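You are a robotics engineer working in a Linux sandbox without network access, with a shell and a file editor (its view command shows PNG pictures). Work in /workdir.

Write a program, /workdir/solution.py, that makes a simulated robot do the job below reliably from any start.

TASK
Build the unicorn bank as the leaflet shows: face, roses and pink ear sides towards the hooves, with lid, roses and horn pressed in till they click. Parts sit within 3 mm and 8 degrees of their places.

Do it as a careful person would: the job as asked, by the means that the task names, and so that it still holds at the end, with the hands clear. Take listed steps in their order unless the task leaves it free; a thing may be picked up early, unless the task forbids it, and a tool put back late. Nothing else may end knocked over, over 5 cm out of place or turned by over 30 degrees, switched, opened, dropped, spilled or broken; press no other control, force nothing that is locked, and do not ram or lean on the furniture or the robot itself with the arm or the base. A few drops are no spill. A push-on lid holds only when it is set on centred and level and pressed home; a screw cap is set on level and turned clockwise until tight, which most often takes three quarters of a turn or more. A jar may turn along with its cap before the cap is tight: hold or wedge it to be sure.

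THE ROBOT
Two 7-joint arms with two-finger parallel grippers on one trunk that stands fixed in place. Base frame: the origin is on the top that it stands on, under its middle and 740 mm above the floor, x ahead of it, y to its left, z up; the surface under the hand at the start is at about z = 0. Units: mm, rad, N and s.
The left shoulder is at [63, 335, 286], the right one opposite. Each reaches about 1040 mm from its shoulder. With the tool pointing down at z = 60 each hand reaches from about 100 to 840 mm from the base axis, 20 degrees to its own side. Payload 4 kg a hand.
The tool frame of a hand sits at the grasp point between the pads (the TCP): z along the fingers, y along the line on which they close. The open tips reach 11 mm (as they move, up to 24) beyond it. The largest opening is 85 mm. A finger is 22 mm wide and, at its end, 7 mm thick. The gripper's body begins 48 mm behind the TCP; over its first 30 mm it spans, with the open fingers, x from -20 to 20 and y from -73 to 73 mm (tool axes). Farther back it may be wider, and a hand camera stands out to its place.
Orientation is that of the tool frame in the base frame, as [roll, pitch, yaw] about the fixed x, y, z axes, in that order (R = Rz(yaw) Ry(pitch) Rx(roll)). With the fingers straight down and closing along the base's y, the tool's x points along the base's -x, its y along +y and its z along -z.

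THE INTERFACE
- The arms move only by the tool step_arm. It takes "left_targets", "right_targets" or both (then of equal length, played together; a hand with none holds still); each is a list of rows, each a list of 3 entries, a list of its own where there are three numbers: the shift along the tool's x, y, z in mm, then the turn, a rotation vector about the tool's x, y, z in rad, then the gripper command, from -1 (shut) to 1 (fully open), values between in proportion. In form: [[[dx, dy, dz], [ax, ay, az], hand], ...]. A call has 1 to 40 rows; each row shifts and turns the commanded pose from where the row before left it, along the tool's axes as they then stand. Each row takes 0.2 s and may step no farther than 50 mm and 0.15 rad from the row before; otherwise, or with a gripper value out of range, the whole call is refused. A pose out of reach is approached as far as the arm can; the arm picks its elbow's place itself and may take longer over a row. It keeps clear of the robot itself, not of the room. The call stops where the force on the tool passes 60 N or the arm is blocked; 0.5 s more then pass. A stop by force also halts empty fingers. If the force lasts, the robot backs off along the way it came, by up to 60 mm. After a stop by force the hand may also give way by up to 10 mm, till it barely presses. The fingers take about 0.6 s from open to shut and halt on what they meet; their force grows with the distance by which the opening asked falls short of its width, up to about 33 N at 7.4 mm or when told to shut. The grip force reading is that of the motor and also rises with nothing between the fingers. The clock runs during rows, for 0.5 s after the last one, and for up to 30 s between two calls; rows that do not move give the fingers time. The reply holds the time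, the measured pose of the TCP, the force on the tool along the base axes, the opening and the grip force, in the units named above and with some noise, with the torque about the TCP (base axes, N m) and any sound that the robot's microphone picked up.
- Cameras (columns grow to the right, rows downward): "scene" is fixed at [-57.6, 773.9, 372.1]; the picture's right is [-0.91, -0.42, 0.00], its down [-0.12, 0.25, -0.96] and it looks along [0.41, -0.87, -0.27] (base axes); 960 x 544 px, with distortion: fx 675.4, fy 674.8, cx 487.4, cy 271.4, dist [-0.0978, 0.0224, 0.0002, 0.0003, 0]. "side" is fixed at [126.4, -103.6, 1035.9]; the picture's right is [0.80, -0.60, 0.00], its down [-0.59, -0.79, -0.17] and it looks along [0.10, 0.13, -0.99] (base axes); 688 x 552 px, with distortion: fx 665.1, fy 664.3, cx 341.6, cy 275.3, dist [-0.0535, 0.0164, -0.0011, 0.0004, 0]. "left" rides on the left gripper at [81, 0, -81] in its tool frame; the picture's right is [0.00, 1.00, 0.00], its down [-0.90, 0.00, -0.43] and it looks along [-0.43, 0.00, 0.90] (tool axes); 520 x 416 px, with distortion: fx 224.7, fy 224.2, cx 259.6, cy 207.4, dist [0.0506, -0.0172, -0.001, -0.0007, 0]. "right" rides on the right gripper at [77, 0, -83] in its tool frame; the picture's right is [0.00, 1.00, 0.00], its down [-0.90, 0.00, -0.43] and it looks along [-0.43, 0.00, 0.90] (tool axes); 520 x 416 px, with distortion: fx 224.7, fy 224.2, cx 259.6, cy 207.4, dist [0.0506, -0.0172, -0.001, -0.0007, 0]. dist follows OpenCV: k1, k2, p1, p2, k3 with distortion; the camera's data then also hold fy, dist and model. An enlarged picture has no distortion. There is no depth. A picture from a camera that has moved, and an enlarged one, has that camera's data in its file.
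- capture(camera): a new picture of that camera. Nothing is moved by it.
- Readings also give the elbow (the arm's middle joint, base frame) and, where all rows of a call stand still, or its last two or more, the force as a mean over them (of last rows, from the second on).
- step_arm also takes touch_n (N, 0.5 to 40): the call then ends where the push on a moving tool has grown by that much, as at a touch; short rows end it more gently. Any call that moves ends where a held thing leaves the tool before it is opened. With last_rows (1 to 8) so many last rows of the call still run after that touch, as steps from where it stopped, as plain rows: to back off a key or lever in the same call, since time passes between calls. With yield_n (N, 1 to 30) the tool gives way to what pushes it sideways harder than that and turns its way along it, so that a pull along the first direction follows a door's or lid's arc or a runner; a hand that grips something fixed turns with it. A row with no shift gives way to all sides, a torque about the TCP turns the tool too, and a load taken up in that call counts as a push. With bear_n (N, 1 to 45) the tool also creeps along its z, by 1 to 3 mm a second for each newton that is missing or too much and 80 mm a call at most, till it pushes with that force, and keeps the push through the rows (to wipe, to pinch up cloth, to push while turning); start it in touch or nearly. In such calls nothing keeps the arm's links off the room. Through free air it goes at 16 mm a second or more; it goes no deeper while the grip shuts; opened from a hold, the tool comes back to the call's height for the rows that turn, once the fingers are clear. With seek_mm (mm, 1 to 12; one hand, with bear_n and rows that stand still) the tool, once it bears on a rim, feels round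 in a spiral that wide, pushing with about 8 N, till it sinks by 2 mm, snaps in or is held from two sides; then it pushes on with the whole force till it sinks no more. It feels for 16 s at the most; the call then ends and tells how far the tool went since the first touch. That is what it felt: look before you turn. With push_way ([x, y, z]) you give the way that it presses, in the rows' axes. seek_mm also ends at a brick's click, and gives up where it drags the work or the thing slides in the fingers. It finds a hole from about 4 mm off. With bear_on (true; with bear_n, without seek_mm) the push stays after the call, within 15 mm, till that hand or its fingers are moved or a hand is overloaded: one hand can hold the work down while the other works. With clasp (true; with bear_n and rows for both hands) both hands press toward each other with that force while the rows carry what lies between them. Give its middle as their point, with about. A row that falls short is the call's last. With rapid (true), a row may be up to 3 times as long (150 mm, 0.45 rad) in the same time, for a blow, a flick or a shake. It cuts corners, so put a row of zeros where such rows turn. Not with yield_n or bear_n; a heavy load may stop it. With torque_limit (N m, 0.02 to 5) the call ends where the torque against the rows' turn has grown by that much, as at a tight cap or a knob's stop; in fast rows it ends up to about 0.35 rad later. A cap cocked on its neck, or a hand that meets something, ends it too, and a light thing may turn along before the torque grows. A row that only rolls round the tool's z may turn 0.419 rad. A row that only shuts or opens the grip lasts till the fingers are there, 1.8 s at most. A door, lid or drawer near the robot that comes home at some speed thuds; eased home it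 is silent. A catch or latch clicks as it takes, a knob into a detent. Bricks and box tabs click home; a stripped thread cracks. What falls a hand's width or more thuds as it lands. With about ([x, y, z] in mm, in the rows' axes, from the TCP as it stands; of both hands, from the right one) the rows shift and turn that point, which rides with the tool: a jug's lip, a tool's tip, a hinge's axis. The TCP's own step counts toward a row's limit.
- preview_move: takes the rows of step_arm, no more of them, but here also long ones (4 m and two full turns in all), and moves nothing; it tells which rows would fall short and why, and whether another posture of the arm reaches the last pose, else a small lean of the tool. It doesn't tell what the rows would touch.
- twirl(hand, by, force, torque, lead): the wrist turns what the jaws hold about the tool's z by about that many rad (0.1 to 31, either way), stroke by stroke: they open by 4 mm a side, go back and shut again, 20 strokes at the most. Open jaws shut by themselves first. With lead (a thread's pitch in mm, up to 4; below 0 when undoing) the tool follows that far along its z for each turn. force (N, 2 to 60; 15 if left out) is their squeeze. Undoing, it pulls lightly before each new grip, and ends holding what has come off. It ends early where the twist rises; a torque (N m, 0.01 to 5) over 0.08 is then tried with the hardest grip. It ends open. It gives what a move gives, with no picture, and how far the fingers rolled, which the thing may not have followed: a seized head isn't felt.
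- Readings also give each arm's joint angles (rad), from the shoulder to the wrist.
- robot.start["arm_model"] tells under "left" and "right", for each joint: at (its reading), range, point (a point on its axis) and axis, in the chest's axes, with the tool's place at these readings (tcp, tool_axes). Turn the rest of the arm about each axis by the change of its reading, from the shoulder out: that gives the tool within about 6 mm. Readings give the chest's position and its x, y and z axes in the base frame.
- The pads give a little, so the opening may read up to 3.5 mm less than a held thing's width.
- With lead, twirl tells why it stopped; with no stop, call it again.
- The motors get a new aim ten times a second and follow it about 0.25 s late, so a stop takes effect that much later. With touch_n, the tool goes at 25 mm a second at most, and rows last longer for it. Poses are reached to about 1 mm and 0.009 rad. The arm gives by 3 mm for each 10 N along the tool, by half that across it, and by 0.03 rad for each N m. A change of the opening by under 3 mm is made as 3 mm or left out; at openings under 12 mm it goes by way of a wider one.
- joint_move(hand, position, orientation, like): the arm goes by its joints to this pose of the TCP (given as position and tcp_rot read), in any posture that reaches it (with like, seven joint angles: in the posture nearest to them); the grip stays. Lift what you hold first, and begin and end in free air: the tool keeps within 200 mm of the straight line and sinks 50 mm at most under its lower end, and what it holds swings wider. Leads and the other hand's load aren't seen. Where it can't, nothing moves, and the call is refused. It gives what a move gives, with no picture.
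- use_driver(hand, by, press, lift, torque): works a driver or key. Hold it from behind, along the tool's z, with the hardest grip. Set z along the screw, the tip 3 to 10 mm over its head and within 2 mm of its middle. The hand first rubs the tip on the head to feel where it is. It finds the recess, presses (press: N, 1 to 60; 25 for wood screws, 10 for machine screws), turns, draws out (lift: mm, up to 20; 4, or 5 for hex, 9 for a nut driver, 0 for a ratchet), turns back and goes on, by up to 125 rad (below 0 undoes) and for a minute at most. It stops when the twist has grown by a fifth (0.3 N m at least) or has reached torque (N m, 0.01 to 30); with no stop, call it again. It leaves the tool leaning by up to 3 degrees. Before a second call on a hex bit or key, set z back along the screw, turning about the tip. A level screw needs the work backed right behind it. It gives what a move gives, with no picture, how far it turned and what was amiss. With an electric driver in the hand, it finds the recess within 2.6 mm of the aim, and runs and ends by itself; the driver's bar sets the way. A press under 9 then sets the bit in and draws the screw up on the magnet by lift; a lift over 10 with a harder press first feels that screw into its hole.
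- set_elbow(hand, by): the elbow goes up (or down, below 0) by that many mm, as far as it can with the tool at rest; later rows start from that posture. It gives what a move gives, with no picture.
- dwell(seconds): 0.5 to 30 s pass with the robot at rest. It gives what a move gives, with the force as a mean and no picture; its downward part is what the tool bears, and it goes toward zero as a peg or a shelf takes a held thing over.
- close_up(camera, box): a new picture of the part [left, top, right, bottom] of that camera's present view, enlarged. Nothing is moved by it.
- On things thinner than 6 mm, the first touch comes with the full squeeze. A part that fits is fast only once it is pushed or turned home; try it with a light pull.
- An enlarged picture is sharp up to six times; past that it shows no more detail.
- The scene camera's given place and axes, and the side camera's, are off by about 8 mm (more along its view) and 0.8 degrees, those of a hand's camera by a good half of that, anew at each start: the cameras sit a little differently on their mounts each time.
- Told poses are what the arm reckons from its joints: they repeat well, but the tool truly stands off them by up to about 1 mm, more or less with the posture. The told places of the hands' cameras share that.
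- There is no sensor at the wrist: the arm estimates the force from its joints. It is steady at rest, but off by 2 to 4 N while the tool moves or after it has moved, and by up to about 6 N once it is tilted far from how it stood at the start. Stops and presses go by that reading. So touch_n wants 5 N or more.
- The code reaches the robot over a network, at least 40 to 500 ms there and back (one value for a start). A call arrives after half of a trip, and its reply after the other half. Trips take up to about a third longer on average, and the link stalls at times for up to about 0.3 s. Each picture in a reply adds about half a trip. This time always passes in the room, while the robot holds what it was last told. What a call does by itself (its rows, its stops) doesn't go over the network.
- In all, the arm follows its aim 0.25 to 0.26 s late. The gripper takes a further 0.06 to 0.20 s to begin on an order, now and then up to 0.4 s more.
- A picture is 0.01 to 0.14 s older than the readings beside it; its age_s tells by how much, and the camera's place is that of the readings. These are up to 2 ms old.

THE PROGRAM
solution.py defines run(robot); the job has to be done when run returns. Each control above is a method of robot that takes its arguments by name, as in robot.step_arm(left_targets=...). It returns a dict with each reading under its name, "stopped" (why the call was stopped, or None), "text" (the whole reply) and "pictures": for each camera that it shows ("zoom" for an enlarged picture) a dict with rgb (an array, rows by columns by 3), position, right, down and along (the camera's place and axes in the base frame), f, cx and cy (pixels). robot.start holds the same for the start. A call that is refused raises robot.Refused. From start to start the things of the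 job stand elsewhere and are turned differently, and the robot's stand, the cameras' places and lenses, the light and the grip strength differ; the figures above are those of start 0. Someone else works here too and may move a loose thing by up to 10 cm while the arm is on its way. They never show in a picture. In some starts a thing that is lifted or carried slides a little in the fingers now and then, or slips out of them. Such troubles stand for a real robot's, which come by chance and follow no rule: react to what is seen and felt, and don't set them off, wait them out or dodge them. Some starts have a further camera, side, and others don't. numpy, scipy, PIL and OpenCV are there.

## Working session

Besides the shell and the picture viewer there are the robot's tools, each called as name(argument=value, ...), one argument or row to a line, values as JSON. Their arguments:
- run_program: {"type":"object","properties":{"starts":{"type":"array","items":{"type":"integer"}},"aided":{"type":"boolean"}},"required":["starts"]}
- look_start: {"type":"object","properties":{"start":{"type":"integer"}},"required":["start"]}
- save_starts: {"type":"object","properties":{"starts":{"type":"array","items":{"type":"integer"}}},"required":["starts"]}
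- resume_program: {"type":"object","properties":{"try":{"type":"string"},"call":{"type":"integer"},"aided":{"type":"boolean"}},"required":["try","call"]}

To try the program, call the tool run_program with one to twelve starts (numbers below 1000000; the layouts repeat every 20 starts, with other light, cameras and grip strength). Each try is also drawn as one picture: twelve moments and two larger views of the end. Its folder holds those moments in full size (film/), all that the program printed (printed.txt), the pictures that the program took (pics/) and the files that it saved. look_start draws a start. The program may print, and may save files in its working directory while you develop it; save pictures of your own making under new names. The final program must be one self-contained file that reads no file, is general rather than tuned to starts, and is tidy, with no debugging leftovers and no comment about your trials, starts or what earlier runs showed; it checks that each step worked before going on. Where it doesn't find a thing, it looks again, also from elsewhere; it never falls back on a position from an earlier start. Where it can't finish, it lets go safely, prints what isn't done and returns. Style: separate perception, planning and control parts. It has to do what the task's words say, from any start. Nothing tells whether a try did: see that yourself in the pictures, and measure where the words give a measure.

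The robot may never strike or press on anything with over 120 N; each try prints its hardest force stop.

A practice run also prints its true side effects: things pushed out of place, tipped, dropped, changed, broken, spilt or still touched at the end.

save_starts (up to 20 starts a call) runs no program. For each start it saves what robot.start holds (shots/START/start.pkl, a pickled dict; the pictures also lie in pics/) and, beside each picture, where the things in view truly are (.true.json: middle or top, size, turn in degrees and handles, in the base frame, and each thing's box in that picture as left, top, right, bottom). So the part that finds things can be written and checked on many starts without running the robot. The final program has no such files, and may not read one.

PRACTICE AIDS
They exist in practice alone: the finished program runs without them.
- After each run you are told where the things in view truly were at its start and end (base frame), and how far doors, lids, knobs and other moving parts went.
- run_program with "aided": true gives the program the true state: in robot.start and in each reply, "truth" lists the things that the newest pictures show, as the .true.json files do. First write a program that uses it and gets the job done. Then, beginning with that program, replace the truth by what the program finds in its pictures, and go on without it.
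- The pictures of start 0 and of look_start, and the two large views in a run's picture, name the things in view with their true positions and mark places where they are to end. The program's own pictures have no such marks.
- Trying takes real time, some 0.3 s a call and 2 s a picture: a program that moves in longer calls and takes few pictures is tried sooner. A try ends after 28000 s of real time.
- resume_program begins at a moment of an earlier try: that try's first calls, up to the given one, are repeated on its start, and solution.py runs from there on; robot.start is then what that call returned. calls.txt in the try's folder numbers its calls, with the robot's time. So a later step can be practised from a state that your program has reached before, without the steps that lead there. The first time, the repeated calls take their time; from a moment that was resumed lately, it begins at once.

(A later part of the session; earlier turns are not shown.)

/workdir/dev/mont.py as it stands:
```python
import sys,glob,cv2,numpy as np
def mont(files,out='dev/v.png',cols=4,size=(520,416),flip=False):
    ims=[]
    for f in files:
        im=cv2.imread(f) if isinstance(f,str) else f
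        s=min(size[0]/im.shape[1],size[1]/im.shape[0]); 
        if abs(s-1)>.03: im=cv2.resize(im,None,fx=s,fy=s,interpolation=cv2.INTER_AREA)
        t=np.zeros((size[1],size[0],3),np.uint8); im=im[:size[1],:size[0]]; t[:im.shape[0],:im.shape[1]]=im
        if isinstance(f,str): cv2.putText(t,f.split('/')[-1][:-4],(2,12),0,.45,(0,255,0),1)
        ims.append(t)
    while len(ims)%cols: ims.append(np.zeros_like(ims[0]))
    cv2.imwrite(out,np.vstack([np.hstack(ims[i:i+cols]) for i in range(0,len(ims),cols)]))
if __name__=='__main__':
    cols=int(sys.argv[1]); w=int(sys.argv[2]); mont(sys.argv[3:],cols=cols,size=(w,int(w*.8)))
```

```bash
cd /workdir && cat src/g_control.py; sed -n 1,250p src/h_job.py
```

```text
# ======================================================================================
# Control
# ======================================================================================

class Rig:
    """The robot: its newest readings and its two hands."""

    def __init__(self, robot):
        self.robot = robot
        self.readings = dict(robot.start)
        self.hands = [Hand(self, side) for side in ("left", "right")]
        self.clicks = 0                 # how many snaps the microphone has picked up

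    def call(self, control, **arguments):
        reply = getattr(self.robot, control)(**arguments)
        self.readings.update(reply)
        self.clicks += any(sound in str(reply.get("heard")) for sound in ("snap", "click"))
        return reply


class Hand:
    """One arm with its gripper and its camera."""

    def __init__(self, rig, side):
        self.rig, self.side = rig, side
        start = rig.readings
        chest = frame(np.transpose(start["chest axes"]), start["chest position"])
        self.arm = Arm(start["arm_model"][side], chest)
        self.camera = Camera(start["pictures"][side], self.pose)
        self.aim = self.pose            # the commanded pose, from which rows count
        self.asked = self.opening       # the commanded opening
        self.hover = None               # the height from which the hand has come down
        self.held = None                # the name of the part in the fingers
        self.grip = None                # that part's pose in the tool's frame

    def reading(self, name):
        return np.array(self.rig.readings[f"{self.side}_{name}"], float)

    @property
    def pose(self):
        return frame(Rotation.from_euler("xyz", self.reading("tcp_rot")).as_matrix(),
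                     self.reading("position"))

    @property
    def opening(self):
        return float(self.reading("grip_width"))

    @property
    def force(self):
        return self.reading("wrist_force")

    @property
    def posture(self):
        return self.reading("joint angles")

    @property
    def other(self):
        return next(hand for hand in self.rig.hands if hand is not self)

    def play(self, steps, **options):
        """Run rows of (shift, turn) at the commanded opening."""
        command = float(np.clip(2 * self.asked / MAX_OPENING - 1, -1, 1))
        rows = [[list(map(float, shift)), list(map(float, spin)), command] for shift, spin in steps]
        return self.rig.call("step_arm", **{f"{self.side}_targets": rows}, **options)

    def move(self, goal, pace=30.0, **options):
        """Go straight to a pose by so many mm a row; tells whether nothing stopped the hand."""
        way = difference(self.aim, goal)
        count = int(min(40, max(norm(way[:3]) / pace, norm(way[3:]) / 0.1) + 1))
        spin = self.aim[:3, :3].T @ way[3:] / count
        steps = [((self.aim[:3, :3] @ turn(spin * row)).T @ way[:3] / count, spin)
                 for row in range(count)]
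        reply = self.play(steps, **options)
        self.aim = self.pose if reply["stopped"] else goal
        if "out of reach" in reply["text"]:
            self.swing_to(self.posture, self.pose)
            raise OutOfReach(f"the {self.side} arm came to the end of its reach")
        return not reply["stopped"]

    def shift(self, way, pace=30.0, **options):
        return self.move(shifted(self.aim, way), pace, **options)

    def rest(self, rows=3, **options):
        return self.play([((0, 0, 0), (0, 0, 0))] * rows, **options)

    def set_opening(self, opening):
        if opening != self.asked:
            self.asked = opening
            self.rest(1)

    def swing_to(self, posture, pose=None):
        """Move by the joints; a move that is refused is tried in halves."""
        pose = self.arm.place(posture)[0] if pose is None else pose
        try:
            reply = self.rig.call(
                "joint_move", hand=self.side, position=pose[:3, 3].tolist(), like=posture.tolist(),
                orientation=Rotation.from_matrix(pose[:3, :3]).as_euler("xyz").tolist())
        except self.rig.robot.Refused:
            if stride(self.posture, posture) < 0.3:
                raise
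            self.swing_to((self.posture + posture) / 2)
            return self.swing_to(posture, pose)
        self.aim = self.pose if reply["stopped"] else pose
        if reply["stopped"]:
            raise Trouble(f"the {self.side} arm stopped on its way: {reply['stopped']}")

    def follow(self, route, goal):
        """Go through a chain of postures, the last of which is at the goal."""
        for posture in route[:-1]:
            self.swing_to(posture)
        self.swing_to(route[-1], goal)

    def picture(self, box, of=None):
        """An enlarged picture; what the hand holds blocks it, unless it is a picture of that."""
        reply = self.rig.call("close_up", camera=self.side, box=box)
        blockers = [(hand.pose @ pose, boxes) for hand in self.rig.hands
                    for pose, boxes in hand.blockers(of)]
        return View(reply["pictures"]["zoom"], self.camera, blockers)

    def load(self):
        """The solids of the held part, in the tool's frame."""
        return [] if self.held is None else placed(self.grip, SHAPES[kind_of(self.held)])

    def blockers(self, of=None):
        return [(np.eye(4), finger_boxes(self.opening))] + \
            [boxes_of(solid) for solid in self.load() if of != self.held]

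    def look_at(self, point, radius, of=None):
        """A picture of a ball round that point."""
        axes = (self.pose @ self.camera.mount)[:3, :3]
        return self.picture(self.camera.box(self.pose, circle(radius, count=8) @ axes.T + point), of)

    def obstacles(self, room, without=()):
        return room.solids((self.held, *without)) + arm_solids(self.other.arm, self.other.posture)

    def router(self, room):
        load = [] if self.held is None else surface_points(self.load())
        return Router(self.arm, self.obstacles(room), self.opening, load)

    def travel(self, room, tools, costs=0.0, lift=0.0, opening=None, among=()):
        """Go to the height above the best of some tool poses, and return that pose.

        The fingers may come down among the named things.
        """
        router, self.hover = self.router(room), None
        for _ in range(3):
            start = self.posture
            for tool, route in routes_to(router, start, tools, costs, opening or self.opening,
                                         lift, self.obstacles(room, among)):
                try:
                    self.follow(route, raised(tool, lift))
                    self.hover = self.aim[2, 3]
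                    return tool
                except self.rig.robot.Refused:
                    if stride(start, self.posture) > 0.05:
                        break
            else:
                break
        raise OutOfReach(f"no clear way for the {self.side} hand")

    def line_up(self, goal, height):
        """Come down to a height above a pose, and take out what the joints leave off."""
        goal, offset = raised(goal, height), np.zeros(6)
        for _ in range(3):
            if not (self.move(raised(nudged(goal, offset), 10), 10, touch_n=12)
                    and self.shift(-10 * Z, 2.5, touch_n=8)):
                raise Trouble(f"the {self.side} hand met something on its way down")
            error = difference(self.pose, goal)
            if norm(error[:2]) < 0.3 and norm(error[3:]) < 0.006:
                break
            offset += error * 0.9

    def leave(self):
        """Go straight back up to where the hand came down from, slowly at first."""
        for most, pace in ((12, 3), (100, 15), (100, 15)):
            if self.hover is not None and self.hover - self.aim[2, 3] > 3:
                self.shift(min(most, self.hover - self.aim[2, 3]) * Z, pace)
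        self.hover = None

    def grips(self, name):
        least, most = HANDLING[kind_of(name)].widths
        return least < self.opening < most
# ======================================================================================
# The job: keeping track of the things
# ======================================================================================

SMALL_PARTS = ["pink", "blue", "yellow", *EAR_SLOTS, "horn"]
PARTS = ["sleeve", "lid", *SMALL_PARTS]

# Where the hands survey the table from: (side, x, y, yaw in degrees).  Three stations
# cover it; the others look behind things.
STATIONS = [("right", 310, -250, 0), ("left", 310, 80, 0), ("left", 310, 300, 0),
            ("right", 360, -60, 60), ("right", 380, -380, -40), ("left", 360, 200, -70),
            ("left", 240, -20, 180), ("right", 240, -250, 180), ("left", 330, 480, 30)]
STATION_HEIGHT, PARKING = 380, {"left": (250, 560, 400), "right": (300, -440, 400)}


class Scout:
    """Takes the hand cameras to the things, and keeps the room up to date."""

    def __init__(self, rig, room):
        self.rig, self.room = rig, room
        self.parked = set()
        self.fallen = set()             # the ears that have left their stands

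    def park(self, hand):
        if hand not in self.parked:
            hand.travel(self.room, upright_tools(PARKING[hand.side], range(0, 360, 30)))
            self.parked.add(hand)

    def engage(self, hand):
        """Make room for this hand."""
        self.park(hand.other)
        self.parked.discard(hand)

    def loose(self):
        held = [hand.held for hand in self.rig.hands]
        return [name for name in PARTS if name not in self.room.built + held]

    def past_things(self, view, name):
        """The view with all but the boards and the named part taken to block it."""
        unseen = [name, "board", "rack", *(hand.held for hand in self.rig.hands)]
        return view.past(map(boxes_of, self.room.things(unseen)), 2 if view.camera.calibrated else 8)

    # ---- the whole table ----

    def survey(self, wanted):
        """Look over the table until the cup, the boards and the wanted parts are found."""
        views = []
        for count, (side, x, y, yaw) in enumerate(STATIONS, 1):
            hand = self.rig.hands[side == "right"]
            turned = np.arange(-30, 31, 10)
            try:
                self.engage(hand)
                hand.travel(self.room, upright_tools((x, y, STATION_HEIGHT), yaw + turned),
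                            np.abs(turned) / 30)
            except OutOfReach:
                continue
            width, height = hand.camera.size
            views += [hand.picture([int(left * width), 0, int((left + 0.6) * width),
                                    int(0.6 * height)]) for left in (0, 0.4)]
            missing = {"cup", "rack", "leaflet", *wanted} - self.read(views) if count >= 3 else ["table"]
            if not missing:
                return
        raise Trouble(f"not found on the table: {', '.join(sorted(missing))}")

    def read(self, views):
        """Take into the room what some views of the table show, and return the names."""
        room, loose = self.room, self.loose()
        found = {**find_boards(views), "leaflet": find_leaflet(views)}
        found = {name: pose for name, pose in found.items() if pose is not None}
        model = sleeved_outline if "sleeve" in room.built else foot_outline
        cup = best_fit(find_cup(view, model) for view in views)
        if cup.support > 0.4:
            room.move_bank("cup", raised(cup.pose, -cup.pose[2, 3]))
            found["cup"] = room.poses["cup"]
        fits = {}
        if "sleeve" in loose:
            fits["sleeve"] = best_fit(find_sleeve(view, found.get("cup")) for view in views)
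        if "lid" in loose:
            fits["lid"] = best_fit(find_lid(view, frame(place=20 * Z)) for view in views)
        found.update({name: fit.pose for name, fit in fits.items() if fit.support > 0.4})
        if "rack" in found:
            found.update({name: found["rack"] @ frame(place=place)
                          for name, place in EAR_STANDS.items()
                          if name in loose and name not in self.fallen})
        for name in set(loose) - set(found):
            room.poses.pop(name, None)
        room.poses.update(found)
        for name in ("horn", *ROSE_HOLES):
            pose = self.spot(views, name) if name in loose else None
            if pose is not None:
                room.poses[name] = found[name] = pose
        return set(found)

    def spot(self, views, name):
        """A rough pose for a rose or the horn where most views have a patch of it, or None."""
        sights = [(view, blob) for view in views
                  for blob in peg_blobs(self.past_things(view, name), name, 0)]
        if not sights:
            return None
        places = np.array([blob.place for _, blob in sights])
        votes = (norm(places[:, None] - places) < 25).sum(1)
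        ranges = [norm(view.eye - blob.place) for view, blob in sights]
        view, blob = sights[np.argmax(votes - np.array(ranges) / 1000)]
        axis = long_axis(view, blob)[1] if name == "horn" else Z
        return axis_frame(blob.place - EXTENTS[kind_of(name)][0] * axis, axis)

    # ---- one thing at a time ----

    def look(self, hand, name, span, rate, margin=0):
        """A picture of a thing from the side that rate(tools, directions) finds cheapest."""
        point = middle_of(name, self.room.poses[name])
        others = self.room.built if name in self.room.built else [name]
        tools, lines, costs = viewpoints(hand.camera, point, span, self.room.solids(others))
        hand.travel(self.room, tools, costs + rate(tools, lines))
        return hand.look_at(point, EXTENTS[kind_of(name)][1] + margin)

    def accept(self, name, fit, least):
        if fit.support < least:
            raise Lost(f"the {title(name)} is not where it was seen")
        if name in self.room.built:
            self.room.move_bank(name, fit.pose)
        else:
            self.room.poses[name] = fit.pose

    def calibrate(self, hand):
        """Find how a hand's camera sits on its mount, by looking at the lid from all round."""
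        if hand.camera.calibrated:
            return
        sightings, used = [], []

        def rate(tools, lines):
            return (8 * np.maximum(0, angle_between(lines, Z) - 35 * DEG)
                    + 3 * crowding(tools[:, :3, 2], [tool[:3, 2] for tool in used], 45 * DEG)
                    + 2 * crowding(tools[:, :3, 1], [tool[:3, 1] for tool in used], 60 * DEG))

        for span in (210, 165, 210, 165, 190):
            view = self.look(hand, "lid", span, rate, 8)
            fit = find_lid(view, self.room.poses["lid"])
            self.accept("lid", fit, 0.5)
            used.append(hand.pose)
            sightings.append((view.told, inverse(view.pose) @ fit.pose))
        lid = calibrate(hand.camera, sightings)
        if lid is None:
            raise Trouble("the pictures of the lid do not agree")
        self.accept("lid", Fit(lid, 1), 0)

    def locate(self, hand, name):
        """Measure a loose part's pose from close by."""
        if name not in self.room.poses:
            raise Lost(f"the {title(name)} has not been seen")
        if name == "sleeve":
            self.locate_sleeve(hand)
        elif name == "lid":
            view = self.look(hand, name, 180, lambda _, lines: 3 * angle_between(lines, Z), 10)
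            self.accept(name, find_lid(view, self.room.poses[name]), 0.5)
        else:
            self.look_again(hand, name, self.glance(hand, name))

    def locate_sleeve(self, hand):
        """Go round the sleeve until both of its cheeks have been seen."""
        views, cheeks = [], 0

        def rate(_, lines):
            pose, level = self.room.poses["sleeve"], lines * [1, 1, 0]
            earlier = [(view.eye - pose[:3, 3]) * [1, 1, 0] for view in views]
            side = 3 * angle_between(level, -pose[:3, 1]) + 3 * crowding(level, earlier, 30 * DEG) \
                if cheeks else 3 * crowding(level, earlier, 110 * DEG)
            return side + 6 * np.abs(angle_between(lines, Z) - 42 * DEG)

        for _ in range(6):
            views.append(self.look(hand, "sleeve", 240, rate, 15))
            guess = self.room.poses["sleeve"]
            fit = best_fit(fit_outline(rim_outline, shifted(guess, shift), views[-1:],
                                       (5, 3, 2, 1, 0.6)) for shift in [np.zeros(3), *circle(5, count=5)])
            self.accept("sleeve", fit, 0.45)
            fit = fit_outline(sleeve_outline, fit.pose, views)
            if len(views) > 1 and distance(fit.pose, guess) > 3:
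                raise Trouble("the sleeve has moved")
            self.room.poses["sleeve"], cheeks = find_face(views, fit.pose)
            if cheeks == 2:
                return
        if not cheeks:
            raise Trouble("the sleeve's face does not show")

    def glance(self, hand, name):
        """Find a small part in one picture from close by, and return that view."""
        guess = self.room.poses[name]
        if name in EAR_SLOTS:
            front = guess[:3, :3] @ unit([0, -1, 1])
            view = self.look(hand, name, 190, lambda _, lines: 5 * angle_between(lines, front), 8)
            self.accept(name, find_standing_ear(view, guess), 0.5)
        else:
            view = self.look(hand, name, 190, lambda _, lines: 3 * angle_between(lines, Z), 20)
            floor = LID_SEAT * (guess[2, 3] > LID_SEAT - 20)
            patches = peg_blobs(self.past_things(view, name), name, floor)
            self.accept(name, best_fit(fit_peg_part(view, name, blob) for blob in patches), 0.35)
        return view

    def look_again(self, hand, name, first):
        """Refine a small part's pose with a second picture, from another side."""
        pose = self.room.poses[name]
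        before = first.eye - pose[:3, 3]

        def rate(_, lines):
            oblique = lines @ pose[:3, 1] if name in EAR_SLOTS else np.abs(lines @ pose[:3, 2])
            return 2 * oblique + 6 * crowding(lines, [before], 50 * DEG)

        views = [first, self.look(hand, name, 170, rate, 4)]
        self.accept(name, best_fit(
            fit_outline(model_of(name), shifted(pose, unit(before) * depth), views)
            for depth in (0, -2, 2, -4, 4)), 0.4)

    def confirm(self, hand, name):
        """From just above a part, see that it is still there."""
        pose = self.room.poses[name]
        view = hand.look_at(middle_of(name, pose), EXTENTS[kind_of(name)][1])
        fit = fit_outline(model_of(name), pose, [view], (2, 1.2, 0.8, 0.6), SLIDING)
        if fit.support < 0.3 or distance(fit.pose, pose) > 3:
            raise Trouble(f"the {title(name)} has moved")
        self.room.poses[name] = fit.pose

    def measure_grip(self, hand):
        """See how the held part sits in the fingers."""
        name, tool = hand.held, hand.pose
        if not hand.grips(name):
            raise Lost(f"the {title(name)} has left the fingers")
        guess, soft = tool @ hand.grip, HANDLING[kind_of(name)].soft
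        view = hand.look_at(middle_of(name, guess), EXTENTS[kind_of(name)][1] + 4, name)
        fit = fit_held(view, name, guess, tool, min(1, hand.opening / (soft or hand.opening)))
        if fit.support < 0.35:
            raise Trouble(f"the {title(name)} does not show in the fingers")
        hand.grip = inverse(tool) @ fit.pose

    # ---- the bank ----

    def track_bank(self, view):
        """Fit the bank as it stands so far."""
        room = self.room
        if "lid" in room.built:
            name, model, freedom = "lid", lid_model(room.filled()), LEVEL
        else:
            name, freedom = "cup", STANDING
            model = sleeved_outline if "sleeve" in room.built else cup_outline
        guess = room.poses[name]
        fit = fit_outline(model, guess, [view], (3, 2, 1, 0.6, 0.6), freedom)
        if fit.support < 0.7:
            fit = best_fit([fit] + [
                fit_outline(model, shifted(guess, shift), [view], (4, 3, 2, 1, 0.6, 0.6), freedom)
                for shift in circle(5, count=6)])
        self.accept(name, fit, 0.45)
```

```bash
cd /workdir && sed -n 250,500p src/h_job.py; cat dev/h1.py dev/lib.py dev/t21.py dev/t22.py
```

```text
        self.accept(name, fit, 0.45)

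    def peek(self, hand):
        """Track the bank from a hand that hovers above it, looking past what it holds."""
        room, hover = self.room, hand.aim
        name = "lid" if "lid" in room.built else "cup"
        marks = np.vstack([circle(49, count=16), circle(25, count=8)] if name == "lid" else
                          [circle(47, CUP_HEIGHT * Z, 16), *[HOOVES * 1.1 + 9 * Z] * 4])
        tools, costs = peeks(hand.camera, hover, apply(room.poses[name], marks), hand.blockers())
        costs += hand.router(room).aside_costs(hand.posture, tools)
        if np.isfinite(costs.min()) and not hand.move(tools[costs.argmin()]):
            raise Trouble(f"the {hand.side} hand was stopped above the bank")
        view = hand.look_at(middle_of(name, room.poses[name]), EXTENTS[name][1])
        hand.move(hover)
        self.track_bank(view)

    def view_bank(self, hand, side=0):
        """Track the bank from above the hooves, to one side if asked, and return the view."""
        name = "lid" if "lid" in self.room.built else "cup"
        front = self.room.poses["cup"][:3, :3] @ unit([0.5 * side, -0.65, 1])
        return self.look(hand, name, 200 if name == "lid" else 260,
                         lambda _, lines: 6 * angle_between(lines, front), 8)


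def title(name):
    return f"{name} rose" if name in ROSE_HOLES else name


# ======================================================================================
# The job: building
# ======================================================================================

ATTEMPTS = 7
CLICKING = ["lid", *ROSE_HOLES, "horn"]
PRESS_LIMIT = 35.0


class Builder:
    """Fetches each part, sets it in, checks it and presses it home."""

    def __init__(self, robot):
        self.rig, self.room = Rig(robot), Room()
        self.scout = Scout(self.rig, self.room)
        self.clicked = set()
        self.done = set()

    def build(self):
        self.scout.survey(["sleeve", "lid"])
        for name in ("sleeve", "lid"):
            if not self.persist(name):
                return
        for hand in self.rig.hands:
            self.prepare(hand)
        self.scout.survey([])
        for name in SMALL_PARTS:
            self.persist(name)
        for name in SMALL_PARTS:
            if name not in self.done:
                self.persist(name)

    def prepare(self, hand):
        self.scout.engage(hand)
        self.scout.calibrate(hand)

    def nearer_hand(self, name):
        pose = self.room.poses.get(name, np.eye(4))
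        return self.rig.hands[int(pose[1, 3] < -30)]

    def persist(self, name):
        """Work on one part until it is done, recovering from what goes wrong."""
        lost, switched = False, False
        for _ in range(ATTEMPTS):
            try:
                if lost:
                    lost = False
                    self.scout.survey([name] if name in self.scout.loose() else [])
                nearer = self.nearer_hand(name)
                holder = next((hand for hand in self.rig.hands if hand.held), None)
                self.advance(holder or (nearer.other if switched else nearer), name)
                self.done.add(name)
                return True
            except Trouble as trouble:
                print(f"{title(name)}: {trouble}")
                lost = isinstance(trouble, Lost)
                switched ^= isinstance(trouble, OutOfReach)
                self.withdraw()
        return False

    def advance(self, hand, name):
        """Do what is still to be done for one part."""
        self.prepare(hand)
        if name not in self.room.built:
            if hand.held is None:
                self.fetch(hand, name)
            self.set_in(hand, name)
        self.check(hand, name)
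        if name in CLICKING and name not in self.clicked:
            self.press(hand, name)

    def withdraw(self):
        """Take the hands up from the work, and note what they have lost."""
        for hand in self.rig.hands:
            if hand.held and not hand.grips(hand.held):
                self.room.poses.pop(hand.held, None)
                hand.held = None
            hand.leave()

    # ---- taking ----

    def fetch(self, hand, name):
        """Take a part so that it can be set in; a rose or the horn may be laid afresh first."""
        room = self.room
        for _ in range(3):
            if name in room.poses and name in SMALL_PARTS:
                for other in set(self.scout.loose()) & set(room.poses) - {name}:
                    if distance(room.poses[other], room.poses[name]) < 85:
                        with contextlib.suppress(Trouble):
                            self.scout.glance(hand, other)
            self.scout.locate(hand, name)
            solids = hand.obstacles(room, [name])
            grasps, costs = building_grasps(hand.arm, room, solids, name)
            if len(grasps):
                return self.pick(hand, name, grasps, costs)
            if is_turned(name):
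                grasps, costs = shifting_grasps(hand.arm, room, solids, name)
            if not len(grasps):
                break
            self.pick(hand, name, grasps, costs)
            self.lay_down(hand, name)
        raise OutOfReach(f"the {hand.side} hand has no grasp for it")

    def pick(self, hand, name, grasps, costs):
        room, handling = self.room, HANDLING[kind_of(name)]
        hand.set_opening(handling.wide)
        tool = hand.travel(room, room.poses[name] @ grasps, costs, HOVER, among=[name])
        grasp = inverse(room.poses[name]) @ tool
        self.scout.confirm(hand, name)
        hand.line_up(room.poses[name] @ grasp, 10)
        if not hand.shift(-10 * Z, 2, touch_n=8):
            raise Trouble("the fingers met something beside it")
        hand.set_opening(handling.tight)
        hand.rest(2)
        if not hand.grips(name):
            width = hand.opening
            hand.set_opening(handling.wide)
            raise Trouble(f"the fingers shut to {width:.1f} mm")
        hand.held, hand.grip = name, inverse(hand.pose) @ room.poses[name]
        self.clicked.discard(name)
        hand.leave()

    # ---- putting ----

    def let_go(self, hand):
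        name = hand.held
        self.room.poses[name] = hand.pose @ hand.grip
        hand.set_opening(HANDLING[kind_of(name)].loose)
        hand.held = None
        hand.rest(2)
        hand.leave()

    def lay_down(self, hand, name):
        """Lay the held rose or horn on bare table, the way it is best taken."""
        self.scout.measure_grip(hand)
        poses, costs = resting_poses(hand.arm, self.room, hand.obstacles(self.room), name, hand.grip)
        tool = hand.travel(self.room, poses @ inverse(hand.grip), costs, HOVER,
                           HANDLING[kind_of(name)].loose)
        hand.line_up(tool, 10)
        hand.shift(-10 * Z, 1.5, touch_n=5)
        self.let_go(hand)

    def set_in(self, hand, name):
        """Lower the held part into the bank, and let it go once it is in."""
        room, handling = self.room, HANDLING[kind_of(name)]
        self.scout.measure_grip(hand)
        poses, costs = seatings(room, name, 10)
        tool = hand.travel(room, poses @ inverse(hand.grip), costs, lift_at_bank(name),
                           handling.loose)
        proud = (tool @ hand.grip)[2, 3] - room.seat(name)[2, 3]
        self.scout.peek(hand)
        self.scout.measure_grip(hand)
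        seat = raised(room.seat(name), proud)
        if is_turned(name):
            seat = seat @ level_frame((0, 0, 0), yaw_of(inverse(seat) @ hand.pose @ hand.grip))
        tool, clicks = seat @ inverse(hand.grip), self.rig.clicks
        if not any(self.lower(hand, shifted(tool, shift), handling.entry - proud)
                   for shift in pecks(tool)):
            raise Trouble("it does not go in")
        self.let_go(hand)
        room.poses[name] = room.seat(name)
        room.built.append(name)
        if self.rig.clicks > clicks:
            self.clicked.add(name)

    def lower(self, hand, tool, depth):
        """Feel down to a tool pose at which the part is that deep in; tells whether it entered."""
        hand.line_up(tool, depth + 3)
        goal, opening = raised(hand.aim, -depth - 3), hand.opening
        entered = hand.shift(-(3 + min(depth, 6)) * Z, 0.7, touch_n=5)
        if entered or hand.opening > opening + 0.3:     # a soft part spreads as its fit takes
            hand.move(goal, 3, touch_n=8)
        if not hand.grips(hand.held):
            raise Lost("it has left the fingers")
        return hand.pose[2, 3] - tool[2, 3] < depth - 2

    def check(self, hand, name):
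        """See that a part sits where it belongs; if it doesn't, it counts as loose again."""
        room = self.room
        hand.set_opening(MAX_OPENING)
        view = self.scout.view_bank(hand)
        if name != "lid":
            self.scout.track_bank(view)
        pose = seen_in_seat(view, name, room.seat(name))
        if pose is None:
            room.built.remove(name)
            raise Trouble("it does not sit in its place")
        room.poses[name] = levelled(pose)

    def press(self, hand, name):
        """Press on a part with shut fingertips until it clicks."""
        hand.set_opening(0)
        tool = hand.travel(self.room, pressing_tools(self.room, name), 0, 40)
        hand.line_up(tool, 6)
        hand.rest(3)
        idle, clicks = hand.force[2], self.rig.clicks
        hand.shift(-14 * Z, 1, touch_n=5)
        for _ in range(12):
            hand.rest(2)
            if self.rig.clicks > clicks or hand.force[2] - idle > PRESS_LIMIT:
                break
            hand.shift(-2 * Z, 1)
        hand.leave()
        if self.rig.clicks == clicks:
            raise Trouble("it did not click")
        self.clicked.add(name)

    def finish(self):
        self.withdraw()
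        for hand in self.rig.hands:
            self.scout.park(hand)
        left = [title(name) for name in PARTS if name not in self.done]
        print(f"Not done: {', '.join(left)}." if left else "The unicorn bank is built.")


def run(robot):
    builder = Builder(robot)
    try:
        builder.build()
    except Trouble as trouble:
        print(trouble)
    builder.finish()
import pickle,time,traceback,functools
np.set_printoptions(precision=2,suppress=True,linewidth=170)
def pp(T): return f'{T[:3,3].round(1)} yaw {np.degrees(yaw_of(T)):.1f} tilt {np.degrees(angle_between(T[:3,2],Z)):.1f}'
LOG=[];N=[0];B=[None];T0=time.time();OUT=open('trace.txt','w')
def say(*a): print(f'{N[0]:4d}',*a,file=OUT,flush=True)
_print=print
def print(*a,**k):
    _print(*a,**k)
    if 'file' not in k: say('!!',*a)
_call=Rig.call
def call(self,control,**k):
    try: r=_call(self,control,**k)
    except self.robot.Refused as e: say('   refused',control,str(e)[:60]);raise
    N[0]+=1
    extra=[l[:150] for l in r['text'].split('\n') if not l.startswith(('time','left_','right_','chest','stops so','left joints','right joints','truth'))]
    if control!='close_up' and extra: say('   #',control,[e.replace('the force on the tool changed by as much as was asked','TOUCH')[:(40 if 'as much as' in e else 150)] for e in extra])
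    return r
Rig.call=call
_pic=Hand.picture
def pic(self,box,of=None):
    v=_pic(self,box,of);LOG.append((N[0],self.side,self.camera.correction,v.blockers,self.pose,self.opening));return v
Hand.picture=pic
ROUTE=[None]
_rt=routes_to
def routes_to(*a):
    ROUTE[0]=(a[0].arm.__dict__,[tuple(s) for s in a[0].solids],a[0].spheres,a[1:6],[tuple(s) for s in a[6]])
    return _rt(*a)
def state():
    b=B[0];return dict(n=N[0],poses={k:v.copy() for k,v in b.room.poses.items()},built=list(b.room.built),clicked=set(b.clicked),done=set(b.done),fallen=set(b.scout.fallen),parked=[h.side for h in b.scout.parked],hands=[(h.camera.correction,h.camera.calibrated,h.aim,h.asked,h.held,h.grip,h.hover,h.posture) for h in b.rig.hands])
STATES=[]
def wrapm(cls,name,after=None,before=None):
    f=getattr(cls,name)
    @functools.wraps(f)
    def g(self,*a,**k):
        if before: before(self,*a,**k)
        try: r=f(self,*a,**k)
        except OutOfReach:
            if name=='travel': pickle.dump(ROUTE[0],open(f'route{N[0]}.pkl','wb'))
            raise
        if after: after(r,self,*a,**k)
        return r
    setattr(cls,name,g)
def mark(label): return lambda self,*a,**k:(STATES.append((label,state())),say(label,*[getattr(x,'side',x) for x in a if isinstance(x,(str,Hand))],f'[{time.time()-T0:.0f}s]'))
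for m in('advance','pick','lay_down','set_in','check','press'): wrapm(Builder,m,before=mark(m))
wrapm(Hand,'travel')
wrapm(Scout,'survey',before=mark('survey'))
wrapm(Scout,'read',after=lambda r,s,v:say('read',len(v),'; '.join(f'{k} {s.room.poses[k][:3,3].round().astype(int)}'+(f' {np.degrees(yaw_of(s.room.poses[k])):.0f}' if k in('cup','rack','lid') else '') for k in sorted(r))))
wrapm(Scout,'accept',before=lambda s,n,f,l:say(' fit',n,pp(f.pose),f.pose[:3,2] if is_turned(n) else '',round(f.support,2)))
_cf=Scout.confirm
def cf(s,h,n):
    p=s.room.poses[n];g=inverse(p)@raised(h.aim,-HOVER);say(' grasp',g[:3,3]+g[:3,2]*23,'point',g[:3,2],'cam',g[:3,0],'tilt',round(np.degrees(angle_between(h.aim[:3,2],-Z))))
    _cf(s,h,n);say(' confirm',difference(p,s.room.poses[n])[:3])
Scout.confirm=cf
_fh=fit_held
def fit_held(view,name,guess,tool,share):
    f=_fh(view,name,guess,tool,share);d=difference(inverse(tool)@guess,inverse(tool)@f.pose);say(' held',name,d[:3],np.degrees(d[3:]).round(1),'share',round(share,2),round(f.support,2));return f
_ss=seen_in_seat
def seen_in_seat(view,name,seat):
    p=_ss(view,name,seat);say(' seated',name,None if p is None else colour_share(view,name,seat) if is_turned(name) else (difference(seat,p)[:3],np.degrees(difference(seat,p)[3:])));return p
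wrapm(Builder,'lower',after=lambda r,s,h,t,d:say(' lower',r,'depth',round(d,1),'off',difference(t,h.pose)[:3],'open',h.opening,h.force))
wrapm(Hand,'leave',before=lambda h:h.hover is not None and h.hover-h.aim[2,3]>3 and say(' leave',h.side,'open',h.opening,h.reading('finger_force'),'tips',round(h.pose[2,3]+h.pose[2,2]*fingertip(h.opening),1),h.force))
for fn in('building_grasps','shifting_grasps'):
    def mk(f,fn):
        def g(*a):
            t=time.time();r=f(*a);say(' ',fn,len(r[1]),round(min(r[1],default=0),1),f'{time.time()-t:.1f}s');return r
        return g
    globals()[fn]=mk(globals()[fn],fn)
_init=Builder.__init__
RESUME=None
def init(self,robot):
    if RESUME:
        run_dir,n=RESUME;s=int(run_dir.split('start')[1]);now=dict(robot.start)
        class R: start=pickle.load(open(f'/workdir/runs/{run_dir}/start.pkl','rb'))
        _init(self,R);self.rig.robot=robot;self.rig.readings.update(now);pickle.dump(R.start,open('start.pkl','wb'))
        st=[x for _,x in pickle.load(open(f'/workdir/runs/{run_dir}/states.pkl','rb')) if x['n']==n][0];N[0]=n
        self.room.poses,self.room.built,self.clicked,self.done,self.scout.fallen=st['poses'],st['built'],st['clicked'],st['done'],st['fallen']
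        self.scout.parked={h for h in self.rig.hands if h.side in st['parked']}
        for h,x in zip(self.rig.hands,st['hands']): h.camera.correction,h.camera.calibrated,h.aim,h.asked,h.held,h.grip,h.hover=x[:7]
    else:
        _init(self,robot);pickle.dump({k:v for k,v in robot.start.items()},open('start.pkl','wb'))
    B[0]=self
Builder.__init__=init
_run=run
def run(robot):
    try: _run(robot)
    except Exception: print(traceback.format_exc()[-1200:])
    finally:
        STATES.append(('end',state()));pickle.dump(LOG,open('log.pkl','wb'));pickle.dump(STATES,open('states.pkl','wb'));say('end',f'[{time.time()-T0:.0f}s]')
import glob,sys,pickle,json,os
_ns=globals()
for _f in sorted(glob.glob('/workdir/src/[a-y]_*.py')): exec(compile(open(_f).read(),_f,'exec'),_ns)
sys.path.insert(0,'/workdir/dev')
from mont import mont
def tool_of(r,h): return frame(Rotation.from_euler('xyz',r[h+'_tcp_rot']).as_matrix(),r[h+'_position'])
def cams(s):
    d=pickle.load(open(f'/workdir/shots/{s}/start.pkl','rb'))
    return {h:Camera(d['pictures'][h],tool_of(d,h)) for h in('left','right')}
def truth(s):
    T={}
    for f in glob.glob(f'/workdir/shots/{s%20}/pics/*.true.json'):
        for t in json.load(open(f))['things']: T[(t['name'],tuple(t['centre']))]=t
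    return list(T.values())
def true(s,name): return [t for t in truth(s) if name in t['name'] and 'board' not in t['name'].replace(name,'')]
def draw(view,items,k=1):
    im=np.clip(view.rgb[...,::-1],0,255).astype(np.uint8).copy()
    if k!=1: im=cv2.resize(im,None,fx=k,fy=k,interpolation=cv2.INTER_CUBIC)
    for model,pose in items:
        for o in model(view,pose):
            P=apply(pose,o.points);u=(view.project(P)+.5)*k-.5
            for (a,b),s in zip(u,view.sees(P)):
                if 0<=a<im.shape[1]-1 and 0<=b<im.shape[0]-1: im[int(round(b)),int(round(a))]=(0,255,0) if s else (0,0,255)
    return im
def pp(T): return f'{T[:3,3].round(2)} yaw {np.degrees(yaw_of(T)):.1f} tilt {np.degrees(angle_between(T[:3,2],Z)):.1f}'
np.set_printoptions(precision=3,suppress=True,linewidth=170)
SURVEYS={int(f.split('start')[1].split('/')[0]):f for f in sorted(glob.glob('/workdir/runs/0[01][09]_start*/survey.pkl'))}
def survey(s):
    C=cams(s);L=pickle.load(open(SURVEYS[s],'rb'))
    return [(l[0],l[1],View(l[2],C[l[1]],[(t,finger_boxes(o)) for t,o in l[3]]),l[4] if len(l)>4 else None) for l in L]
def tpose(t): return level_frame(t['centre'],t['yaw']*DEG)
def run_views(run):
    """views of a run by call number"""
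    s=int(run.split('start')[1].split('/')[0]);LOG=pickle.load(open(run+'/log.pkl','rb'));files=sorted(glob.glob(run+'/pics/*_zoom.png'))[-len(LOG):];out={}
    def pic(f):
        d=json.load(open(f[:-4]+'.json'));d=d.get('camera',d);d['rgb']=cv2.imread(f)[...,::-1];return d
    import copy
    C={}
    for h in('left','right'):
        p=pic(run+f'/pics/000_{h}.png') if os.path.exists(run+f'/pics/000_{h}.png') else pickle.load(open(f'/workdir/shots/{s}/start.pkl','rb'))['pictures'][h];C[h]=Camera(p,np.eye(4))
    for l,f in zip(LOG,files):
        c=copy.copy(C[l[1]]);c.correction=l[2];c.calibrated=not np.allclose(l[2],np.eye(4));v=View(pic(f),c,[]);v.blockers=l[3];v.tool=l[4];v.opening=l[5];v.file=f;v.side=l[1];c.told=inverse(l[4])@v.told;out[l[0]]=v
    return out
from lib import *
import time
def room_of(s):
    room=Room();P=room.poses;T=truth(s);seen=set();ears=list(EAR_SLOTS);roses=list(ROSE_HOLES)
    for t in T:
        n,c,y=t['name'],np.array(t['centre'],float),t['yaw']*DEG
        if 'second' in n: P['rack']=level_frame(c*[1,1,0],y)
        elif 'first' in n: P['board']=level_frame(c*[1,1,0],y)
        elif 'cup' in n: P['cup']=level_frame(c*[1,1,0],y)@frame(place=(0,8,0))
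        elif 'leaflet' in n: P['leaflet']=level_frame(c*[1,1,0],y)@frame(place=(0,-98,0))
        elif 'rose' in n or 'horn' in n:
            ax=heading(y)*np.sin(t['tilt']*DEG)+Z*np.cos(t['tilt']*DEG)
            P['horn' if 'horn' in n else roses.pop()]=(c,y,t['tilt']*DEG)
    for n in EAR_STANDS: P[n]=P['rack']@frame(place=EAR_STANDS[n])
    return room
if __name__=='__main__':
    d=pickle.load(open('/workdir/shots/17/start.pkl','rb'));chest=frame(np.transpose(d['chest axes']),d['chest position'])
    arm=Arm(d['arm_model']['right'],chest)
    room=room_of(17);P=room.poses
    for k in('blue','pink','yellow','horn'): P.pop(k)
    for n in('sleeve','lid','blue','pink','yellow','left ear','right ear'): P[n]=room.seat(n);room.built.append(n)
    P['horn']=level_frame((330,-280,-1),3.0)@lying_pose('horn')
    t=time.time();G,c=building_grasps(arm,room,room.solids(['horn']),'horn');print(len(G),time.time()-t)
    for i in c.argsort()[:8]: print(G[i,:3,3]+23*G[i,:3,2],G[i,:3,2],c[i])
    t=time.time();G,c=shifting_grasps(arm,room,room.solids(['horn']),'horn');print(len(G),time.time()-t)
    for i in c.argsort()[:3]: print(G[i,:3,3]+23*G[i,:3,2],G[i,:3,2],c[i])
    t=time.time();p,c2=resting_poses(arm,room,room.solids(['horn']),'horn',inverse(G[c.argmin()]));print(np.isfinite(c2).sum(),pp(p[c2.argmin()]),time.time()-t)
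    P['blue']=frame(turn(X*np.pi),(330,-350,16))
    t=time.time();G,c=shifting_grasps(arm,room,room.solids(['blue']),'blue');print(len(G),time.time()-t)
    for i in c.argsort()[:3]: print(G[i,:3,3]+23*G[i,:3,2],G[i,:3,2],G[i,:3,0],c[i])
from t21 import *
d=pickle.load(open('/workdir/shots/17/start.pkl','rb'));chest=frame(np.transpose(d['chest axes']),d['chest position'])
arm=Arm(d['arm_model']['right'],chest)
room=room_of(17);P=room.poses
for k in('blue','pink','yellow','horn'): P.pop(k)
for n in('sleeve','lid','blue','pink','yellow','left ear','right ear'): P[n]=room.seat(n);room.built.append(n)
P['horn']=level_frame((330,-280,-1),-1.6)@lying_pose('horn')
t=time.time();G,c=building_grasps(arm,room,room.solids(['horn']),'horn');print(len(G),time.time()-t)
for i in c.argsort()[:30]: 
    if abs((P['horn']@G[i])[2,1])<.01: print(G[i,:3,3]+23.3*G[i,:3,2],G[i,:3,2],c[i])
poses,dc=seatings(room,'horn',20)
for g,cc in peg_grasps((30,45,60),(1,),(9,14,20,26)):
    T=poses@g;h=hand_costs(T,24,room.solids(['horn']),60)
    if np.isfinite(h.min()) and h.min()<2: print(g[:3,3]+23.3*g[:3,2],g[:3,2],round(cc,2),h.reshape(3,-1).min(1),np.isfinite(h).reshape(3,-1).sum(1),site_costs(arm,T,24,room.solids(['horn']),60).min().round(1),hand_costs((P['horn']@g)[None],30,[TABLE],55))
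```

```bash
cd /workdir && cat src/b_vision.py
```

```text
# ======================================================================================
# Perception: pictures, and fitting a part's outline to their edges
# ======================================================================================

class Camera:
    """A hand camera: where it rides, how its mount is off, and its colour cast."""

    def __init__(self, picture, tool):
        self.told = inverse(tool) @ picture_pose(picture)
        self.correction = np.eye(4)
        self.calibrated = False
        self.lens = picture
        self.size = np.array(picture["rgb"].shape[1::-1])
        colours = picture["rgb"].reshape(-1, 3).astype(np.float32) + 1
        grey = colours[(colours.min(1) > 50) & (colours.min(1) > 0.72 * colours.max(1))]
        cast = np.median(grey / grey.mean(1, keepdims=True), axis=0) if len(grey) else 1
        self.gain = np.float32(1 / cast)

    @property
    def mount(self):
        return self.told @ self.correction

    def box(self, tool, points):
        """The part of the camera's view that holds these points."""
        local = apply(inverse(tool @ self.mount), points)
        flat = local[:, :2] / np.maximum(local[:, 2:], 1)
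        r2 = np.minimum((flat ** 2).sum(1, keepdims=True), 2.0)
        k1, k2 = self.lens["dist"][:2]
        pixels = flat * (1 + k1 * r2 + k2 * r2 ** 2) * self.lens["f"]
        pixels += [self.lens["cx"], self.lens["cy"]]
        middle = (pixels.min(0) + pixels.max(0)) / 2
        half = np.clip(max(np.ptp(pixels, axis=0) / self.size), 1 / 6, 1) * self.size / 2
        middle = np.clip(middle, half, self.size - half)
        return [int(round(v)) for v in np.r_[middle - half, middle + half]]


def picture_pose(picture):
    u, _, vt = np.linalg.svd(np.column_stack([picture[k] for k in ("right", "down", "along")]))
    return frame(u @ vt, picture["position"])


def hidden(eye, points, pose, boxes):
    """Which points lie behind one of some boxes, given in the frame of that pose."""
    eye = apply(inverse(pose), eye)
    way = (apply(inverse(pose), points) - eye)[..., None, :]
    way = np.where(np.abs(way) < 1e-9, 1e-9, way)
    boxes = np.array(boxes)
    a, b = (boxes[:, 0] - eye) / way, (boxes[:, 1] - eye) / way
    enter, leave = np.minimum(a, b).max(-1), np.maximum(a, b).min(-1)
    return ((enter < leave) & (enter < 1) & (leave > 0)).any(-1)


class View:
    """An enlarged, undistorted picture with its camera and the boxes that may block it."""

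    def __init__(self, picture, camera, blockers):
        self.rgb = cv2.GaussianBlur(picture["rgb"].astype(np.float32) * camera.gain, (0, 0), 0.6)
        self.grey = self.rgb.mean(2)
        self.focal = float(picture["f"])
        self.centre = np.array([picture["cx"], picture["cy"]], float)
        self.size = np.array(self.grey.shape[::-1])
        self.camera = camera
        self.told = picture_pose(picture)
        self.blockers = self.in_sight(blockers, 0.5)

    def in_sight(self, blockers, margin):
        kept = [(pose, [box + [[-margin], [margin]] for box in boxes if self.may_show(pose, box)])
                for pose, boxes in blockers]
        return [(pose, boxes) for pose, boxes in kept if boxes]

    def past(self, blockers, margin):
        """The same view, with more things that block it."""
        view = copy.copy(self)
        view.blockers = self.blockers + self.in_sight(blockers, margin)
        return view

    @property
    def pose(self):
        return self.told @ self.camera.correction

    @property
    def eye(self):
        return self.pose[:3, 3]

    def project(self, points):
        local = apply(inverse(self.pose), points)
        return local[..., :2] / np.maximum(local[..., 2:], 1) * self.focal + self.centre

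    def scale(self, point):
        """Pixels per mm at that point."""
        return self.focal / max(apply(inverse(self.pose), point)[2], 1)

    def rays(self, pixels):
        flat = (np.asarray(pixels, float) - self.centre) / self.focal
        return np.concatenate([flat, np.ones_like(flat[..., :1])], -1) @ self.pose[:3, :3].T

    def on_plane(self, pixels, point, normal=Z):
        rays = self.rays(pixels)
        reach = np.dot(point - self.eye, normal) / np.minimum(rays @ normal, -0.05)
        return self.eye + rays * reach[..., None]

    def at_height(self, pixels, height):
        return self.on_plane(pixels, Z * height)

    def holds(self, pixels, border=2):
        return np.all((pixels > border) & (pixels < self.size - 1 - border), axis=-1)

    def sample(self, pixels, image=None):
        pixels = np.ascontiguousarray(pixels, np.float32)
        return cv2.remap(self.rgb if image is None else image, pixels, None, cv2.INTER_LINEAR,
                         borderMode=cv2.BORDER_REPLICATE)

    def may_show(self, pose, box):
        pixels = self.project(apply(pose, grid(*np.transpose(box))))
        return np.all((pixels.max(0) > 0) & (pixels.min(0) < self.size))

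    def sees(self, points):
        """Which points lie in the picture and are not hidden."""
        seen = self.holds(self.project(points))
        for pose, boxes in self.blockers:
            seen[seen] = ~hidden(self.eye, points[seen], pose, boxes)
        return seen


def tint(rgb, colour):
    """How clearly each pixel has that colour: above 1 it counts as that colour."""
    red, green, blue = np.moveaxis(rgb, -1, 0)
    total = red + green + blue + 25
    if colour == "blue":
        return np.minimum((blue - red) / 0.20, (green - red + 0.06 * total) / 0.08) / total
    if colour == "pink":
        return np.minimum((0.5 * (red + blue) - green) / 0.085, (red - blue) / 0.02) / total
    if colour == "wood":
        warm = (red - blue) / total
        return np.minimum(warm / 0.07, (0.075 - (0.5 * (red + blue) - green) / total) / 0.04)
    return np.minimum((red - blue) / 0.37, (green - blue) / 0.2) / (red + blue + 16)  # also gold


Contour = namedtuple("Contour", "points normals kind")
Contour.__doc__ = """Points of a part's outline in its own frame, their outward normals in a
picture, and what lies inside: 'dark', 'light', 'any' or a colour."""


def contour(view, pose, loop, kind, spacing=1.0, inward=False):
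    """Spread points along a closed loop of the part."""
    corners = view.project(apply(pose, loop))
    sides, flat = np.roll(loop, -1, 0) - loop, np.roll(corners, -1, 0) - corners
    counts = np.maximum(1, (norm(sides) / spacing).astype(int))
    side = np.repeat(np.arange(len(loop)), counts)
    share = (np.arange(len(side)) - np.repeat(np.cumsum(counts) - counts, counts) + 0.5)
    points = loop[side] + sides[side] * (share / counts[side])[:, None]
    winding = np.sign(np.sum(corners[:, 0] * flat[:, 1] - corners[:, 1] * flat[:, 0]))
    normals = unit(flat[:, ::-1] * [1, -1])[side] * winding * (-1 if inward else 1)
    return Contour(points, normals, kind)


def only(outline, keep):
    return Contour(outline.points[keep], outline.normals[keep], outline.kind)


def silhouette(view, pose, solid, kind, spacing=1.0):
    """The outline of a convex solid that is given by points."""
    pixels = view.project(apply(pose, solid)).astype(np.float32)
    return contour(view, pose, solid[cv2.convexHull(pixels, returnPoints=False)[:, 0]],
                   kind, spacing)


def covered(view, pose, points, solid, margin=0.0):
    """Which points of the part fall within the picture of a convex solid of it."""
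    hull = cv2.convexHull(view.project(apply(pose, solid)).astype(np.float32))[:, 0]
    sides = np.roll(hull, -1, 0) - hull
    outward = unit(sides[:, ::-1] * [1, -1])
    beyond = view.project(apply(pose, points)) @ outward.T - np.sum(hull * outward, 1)
    return beyond.max(1) < margin * view.scale(pose[:3, 3])


def squeezed(model, tool, share):
    """The model of a soft part that the fingers press to a share of its width."""
    squeeze = tool @ np.diag([1, share, 1, 1]) @ inverse(tool)

    def outline(view, pose):
        return [part._replace(points=apply(inverse(pose) @ squeeze @ pose, part.points))
                for part in model(view, squeeze @ pose)]
    return outline


def find_edges(view, pixels, outline, reach):
    """The offset (px) of the best edge along each normal, and whether there is one."""
    offsets = np.arange(-reach - 3, reach + 3.01, 0.5)
    colours = view.sample(pixels[:, None] + offsets[:, None] * outline.normals[:, None])
    slope = (colours[:, 2:] - colours[:, :-2])[:, 3:-3]
    inside, outside = colours[:, :-8], colours[:, 8:]
    level = np.maximum(inside.mean(2), outside.mean(2)) + 20
    if outline.kind in ("dark", "light"):
        strength = slope.mean(2) * (1 if outline.kind == "dark" else -1)
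    else:
        strength = norm(slope) / np.sqrt(3)
    weight = 1 - 0.4 * np.minimum(np.abs(offsets[4:-4]) / reach, 1) ** 2
    if outline.kind == "wood":
        weight = weight * (tint(inside, "wood") > 0.8)
    elif outline.kind not in ("dark", "light", "any"):
        within, without = tint(inside, outline.kind), tint(outside, outline.kind)
        weight = weight * ((within > 0.8) & (without < np.maximum(1.0, 0.6 * within)))
    middle = strength[:, 1:-1]
    peak = (middle >= strength[:, :-2]) & (middle >= strength[:, 2:])
    rating = middle * peak * np.broadcast_to(weight, strength.shape)[:, 1:-1]
    best, row = rating.argmax(1) + 1, np.arange(len(pixels))
    before, at, after = (strength[row, best + k] for k in (-1, 0, 1))
    fraction = 0.5 * (before - after) / np.minimum(before - 2 * at + after, -1e-6)
    found = rating[row, best - 1] > 0.018 * level[row, best]
    return offsets[4:-4][best] + 0.5 * np.clip(fraction, -1, 1), found


Fit = namedtuple("Fit", "pose support")
Fit.__doc__ = "A part's pose, and the share of its visible outline that lies on edges."

FREE = np.array([20, 20, 20, 0.3, 0.3, 0.3])            # how far a fit may stray
STANDING = np.array([20, 20, 0.02, 1e-4, 1e-4, 0.3])
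SLIDING = np.array([3, 3, 0.02, 1e-4, 1e-4, 0.01])
LEVEL = np.array([20, 20, 20, 1e-3, 1e-3, 0.3])


def match_outline(model, pose, views, reach):
    """For every visible outline point: its distance to an edge (px) and that one's slope."""
    misses, slopes, scales, count, total = [], [], [], 0, 0
    for view in views:
        scale = view.scale(pose[:3, 3])
        for outline in model(view, pose):
            total += len(outline.points)
            outline = only(outline, view.sees(apply(pose, outline.points)))
            if not len(outline.points):
                continue
            points = apply(pose, outline.points)
            pixels = view.project(points)
            offset, found = find_edges(view, pixels, outline, max(1.5, round(reach * scale)))
            count += len(points)
            axes = view.pose[:3, :3]
            flat = (pixels - view.centre) / view.focal
            normal = np.c_[outline.normals, -np.sum(outline.normals * flat, 1)] @ axes.T
            normal *= view.focal / np.maximum((points - view.eye) @ axes[:, 2], 1)[:, None]
            slopes.append(np.c_[normal, np.cross(points - pose[:3, 3], normal)][found])
            misses.append(offset[found])
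            scales.append(np.full(found.sum(), scale))
    if not count:
        return np.zeros(0), np.zeros((0, 6)), np.zeros(0), 0
    return (np.concatenate(misses), np.vstack(slopes), np.concatenate(scales),
            max(count, total / 2, 30))


def fit_outline(model, guess, views, reaches=(2, 1, 0.6, 0.6), freedom=FREE, axes=np.eye(3)):
    """Move a part's model until its outline lies on the pictures' edges.

    Edges are sought within each reach in turn; the freedom counts along the given axes.
    """
    pose, basis = guess, np.kron(np.eye(2), axes)
    stiffness = basis @ np.diag(1 / freedom ** 2) @ basis.T
    for reach in reaches:
        misses, slopes, scales, count = match_outline(model, pose, views, reach)
        if len(misses) < 12:
            return Fit(pose, 0.0)
        strayed, change = difference(guess, pose), np.zeros(6)
        for tolerance in (0.6, 0.35, 0.2, 0.2):
            spread = np.maximum(0.4, tolerance * reach * scales)
            weights = 1 / (spread ** 2 + (misses - slopes @ change) ** 2) ** 2 * spread ** 2
            change = np.linalg.solve((slopes.T * weights) @ slopes + stiffness,
                                     slopes.T @ (weights * misses) - stiffness @ strayed)
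        pose = nudged(pose, change)
    close = np.abs(misses - slopes @ change) < np.maximum(0.8, 0.2 * scales)
    return Fit(pose, close.sum() / count)


def best_fit(fits):
    return max(fits, key=lambda fit: fit.support, default=Fit(np.eye(4), 0.0))
```

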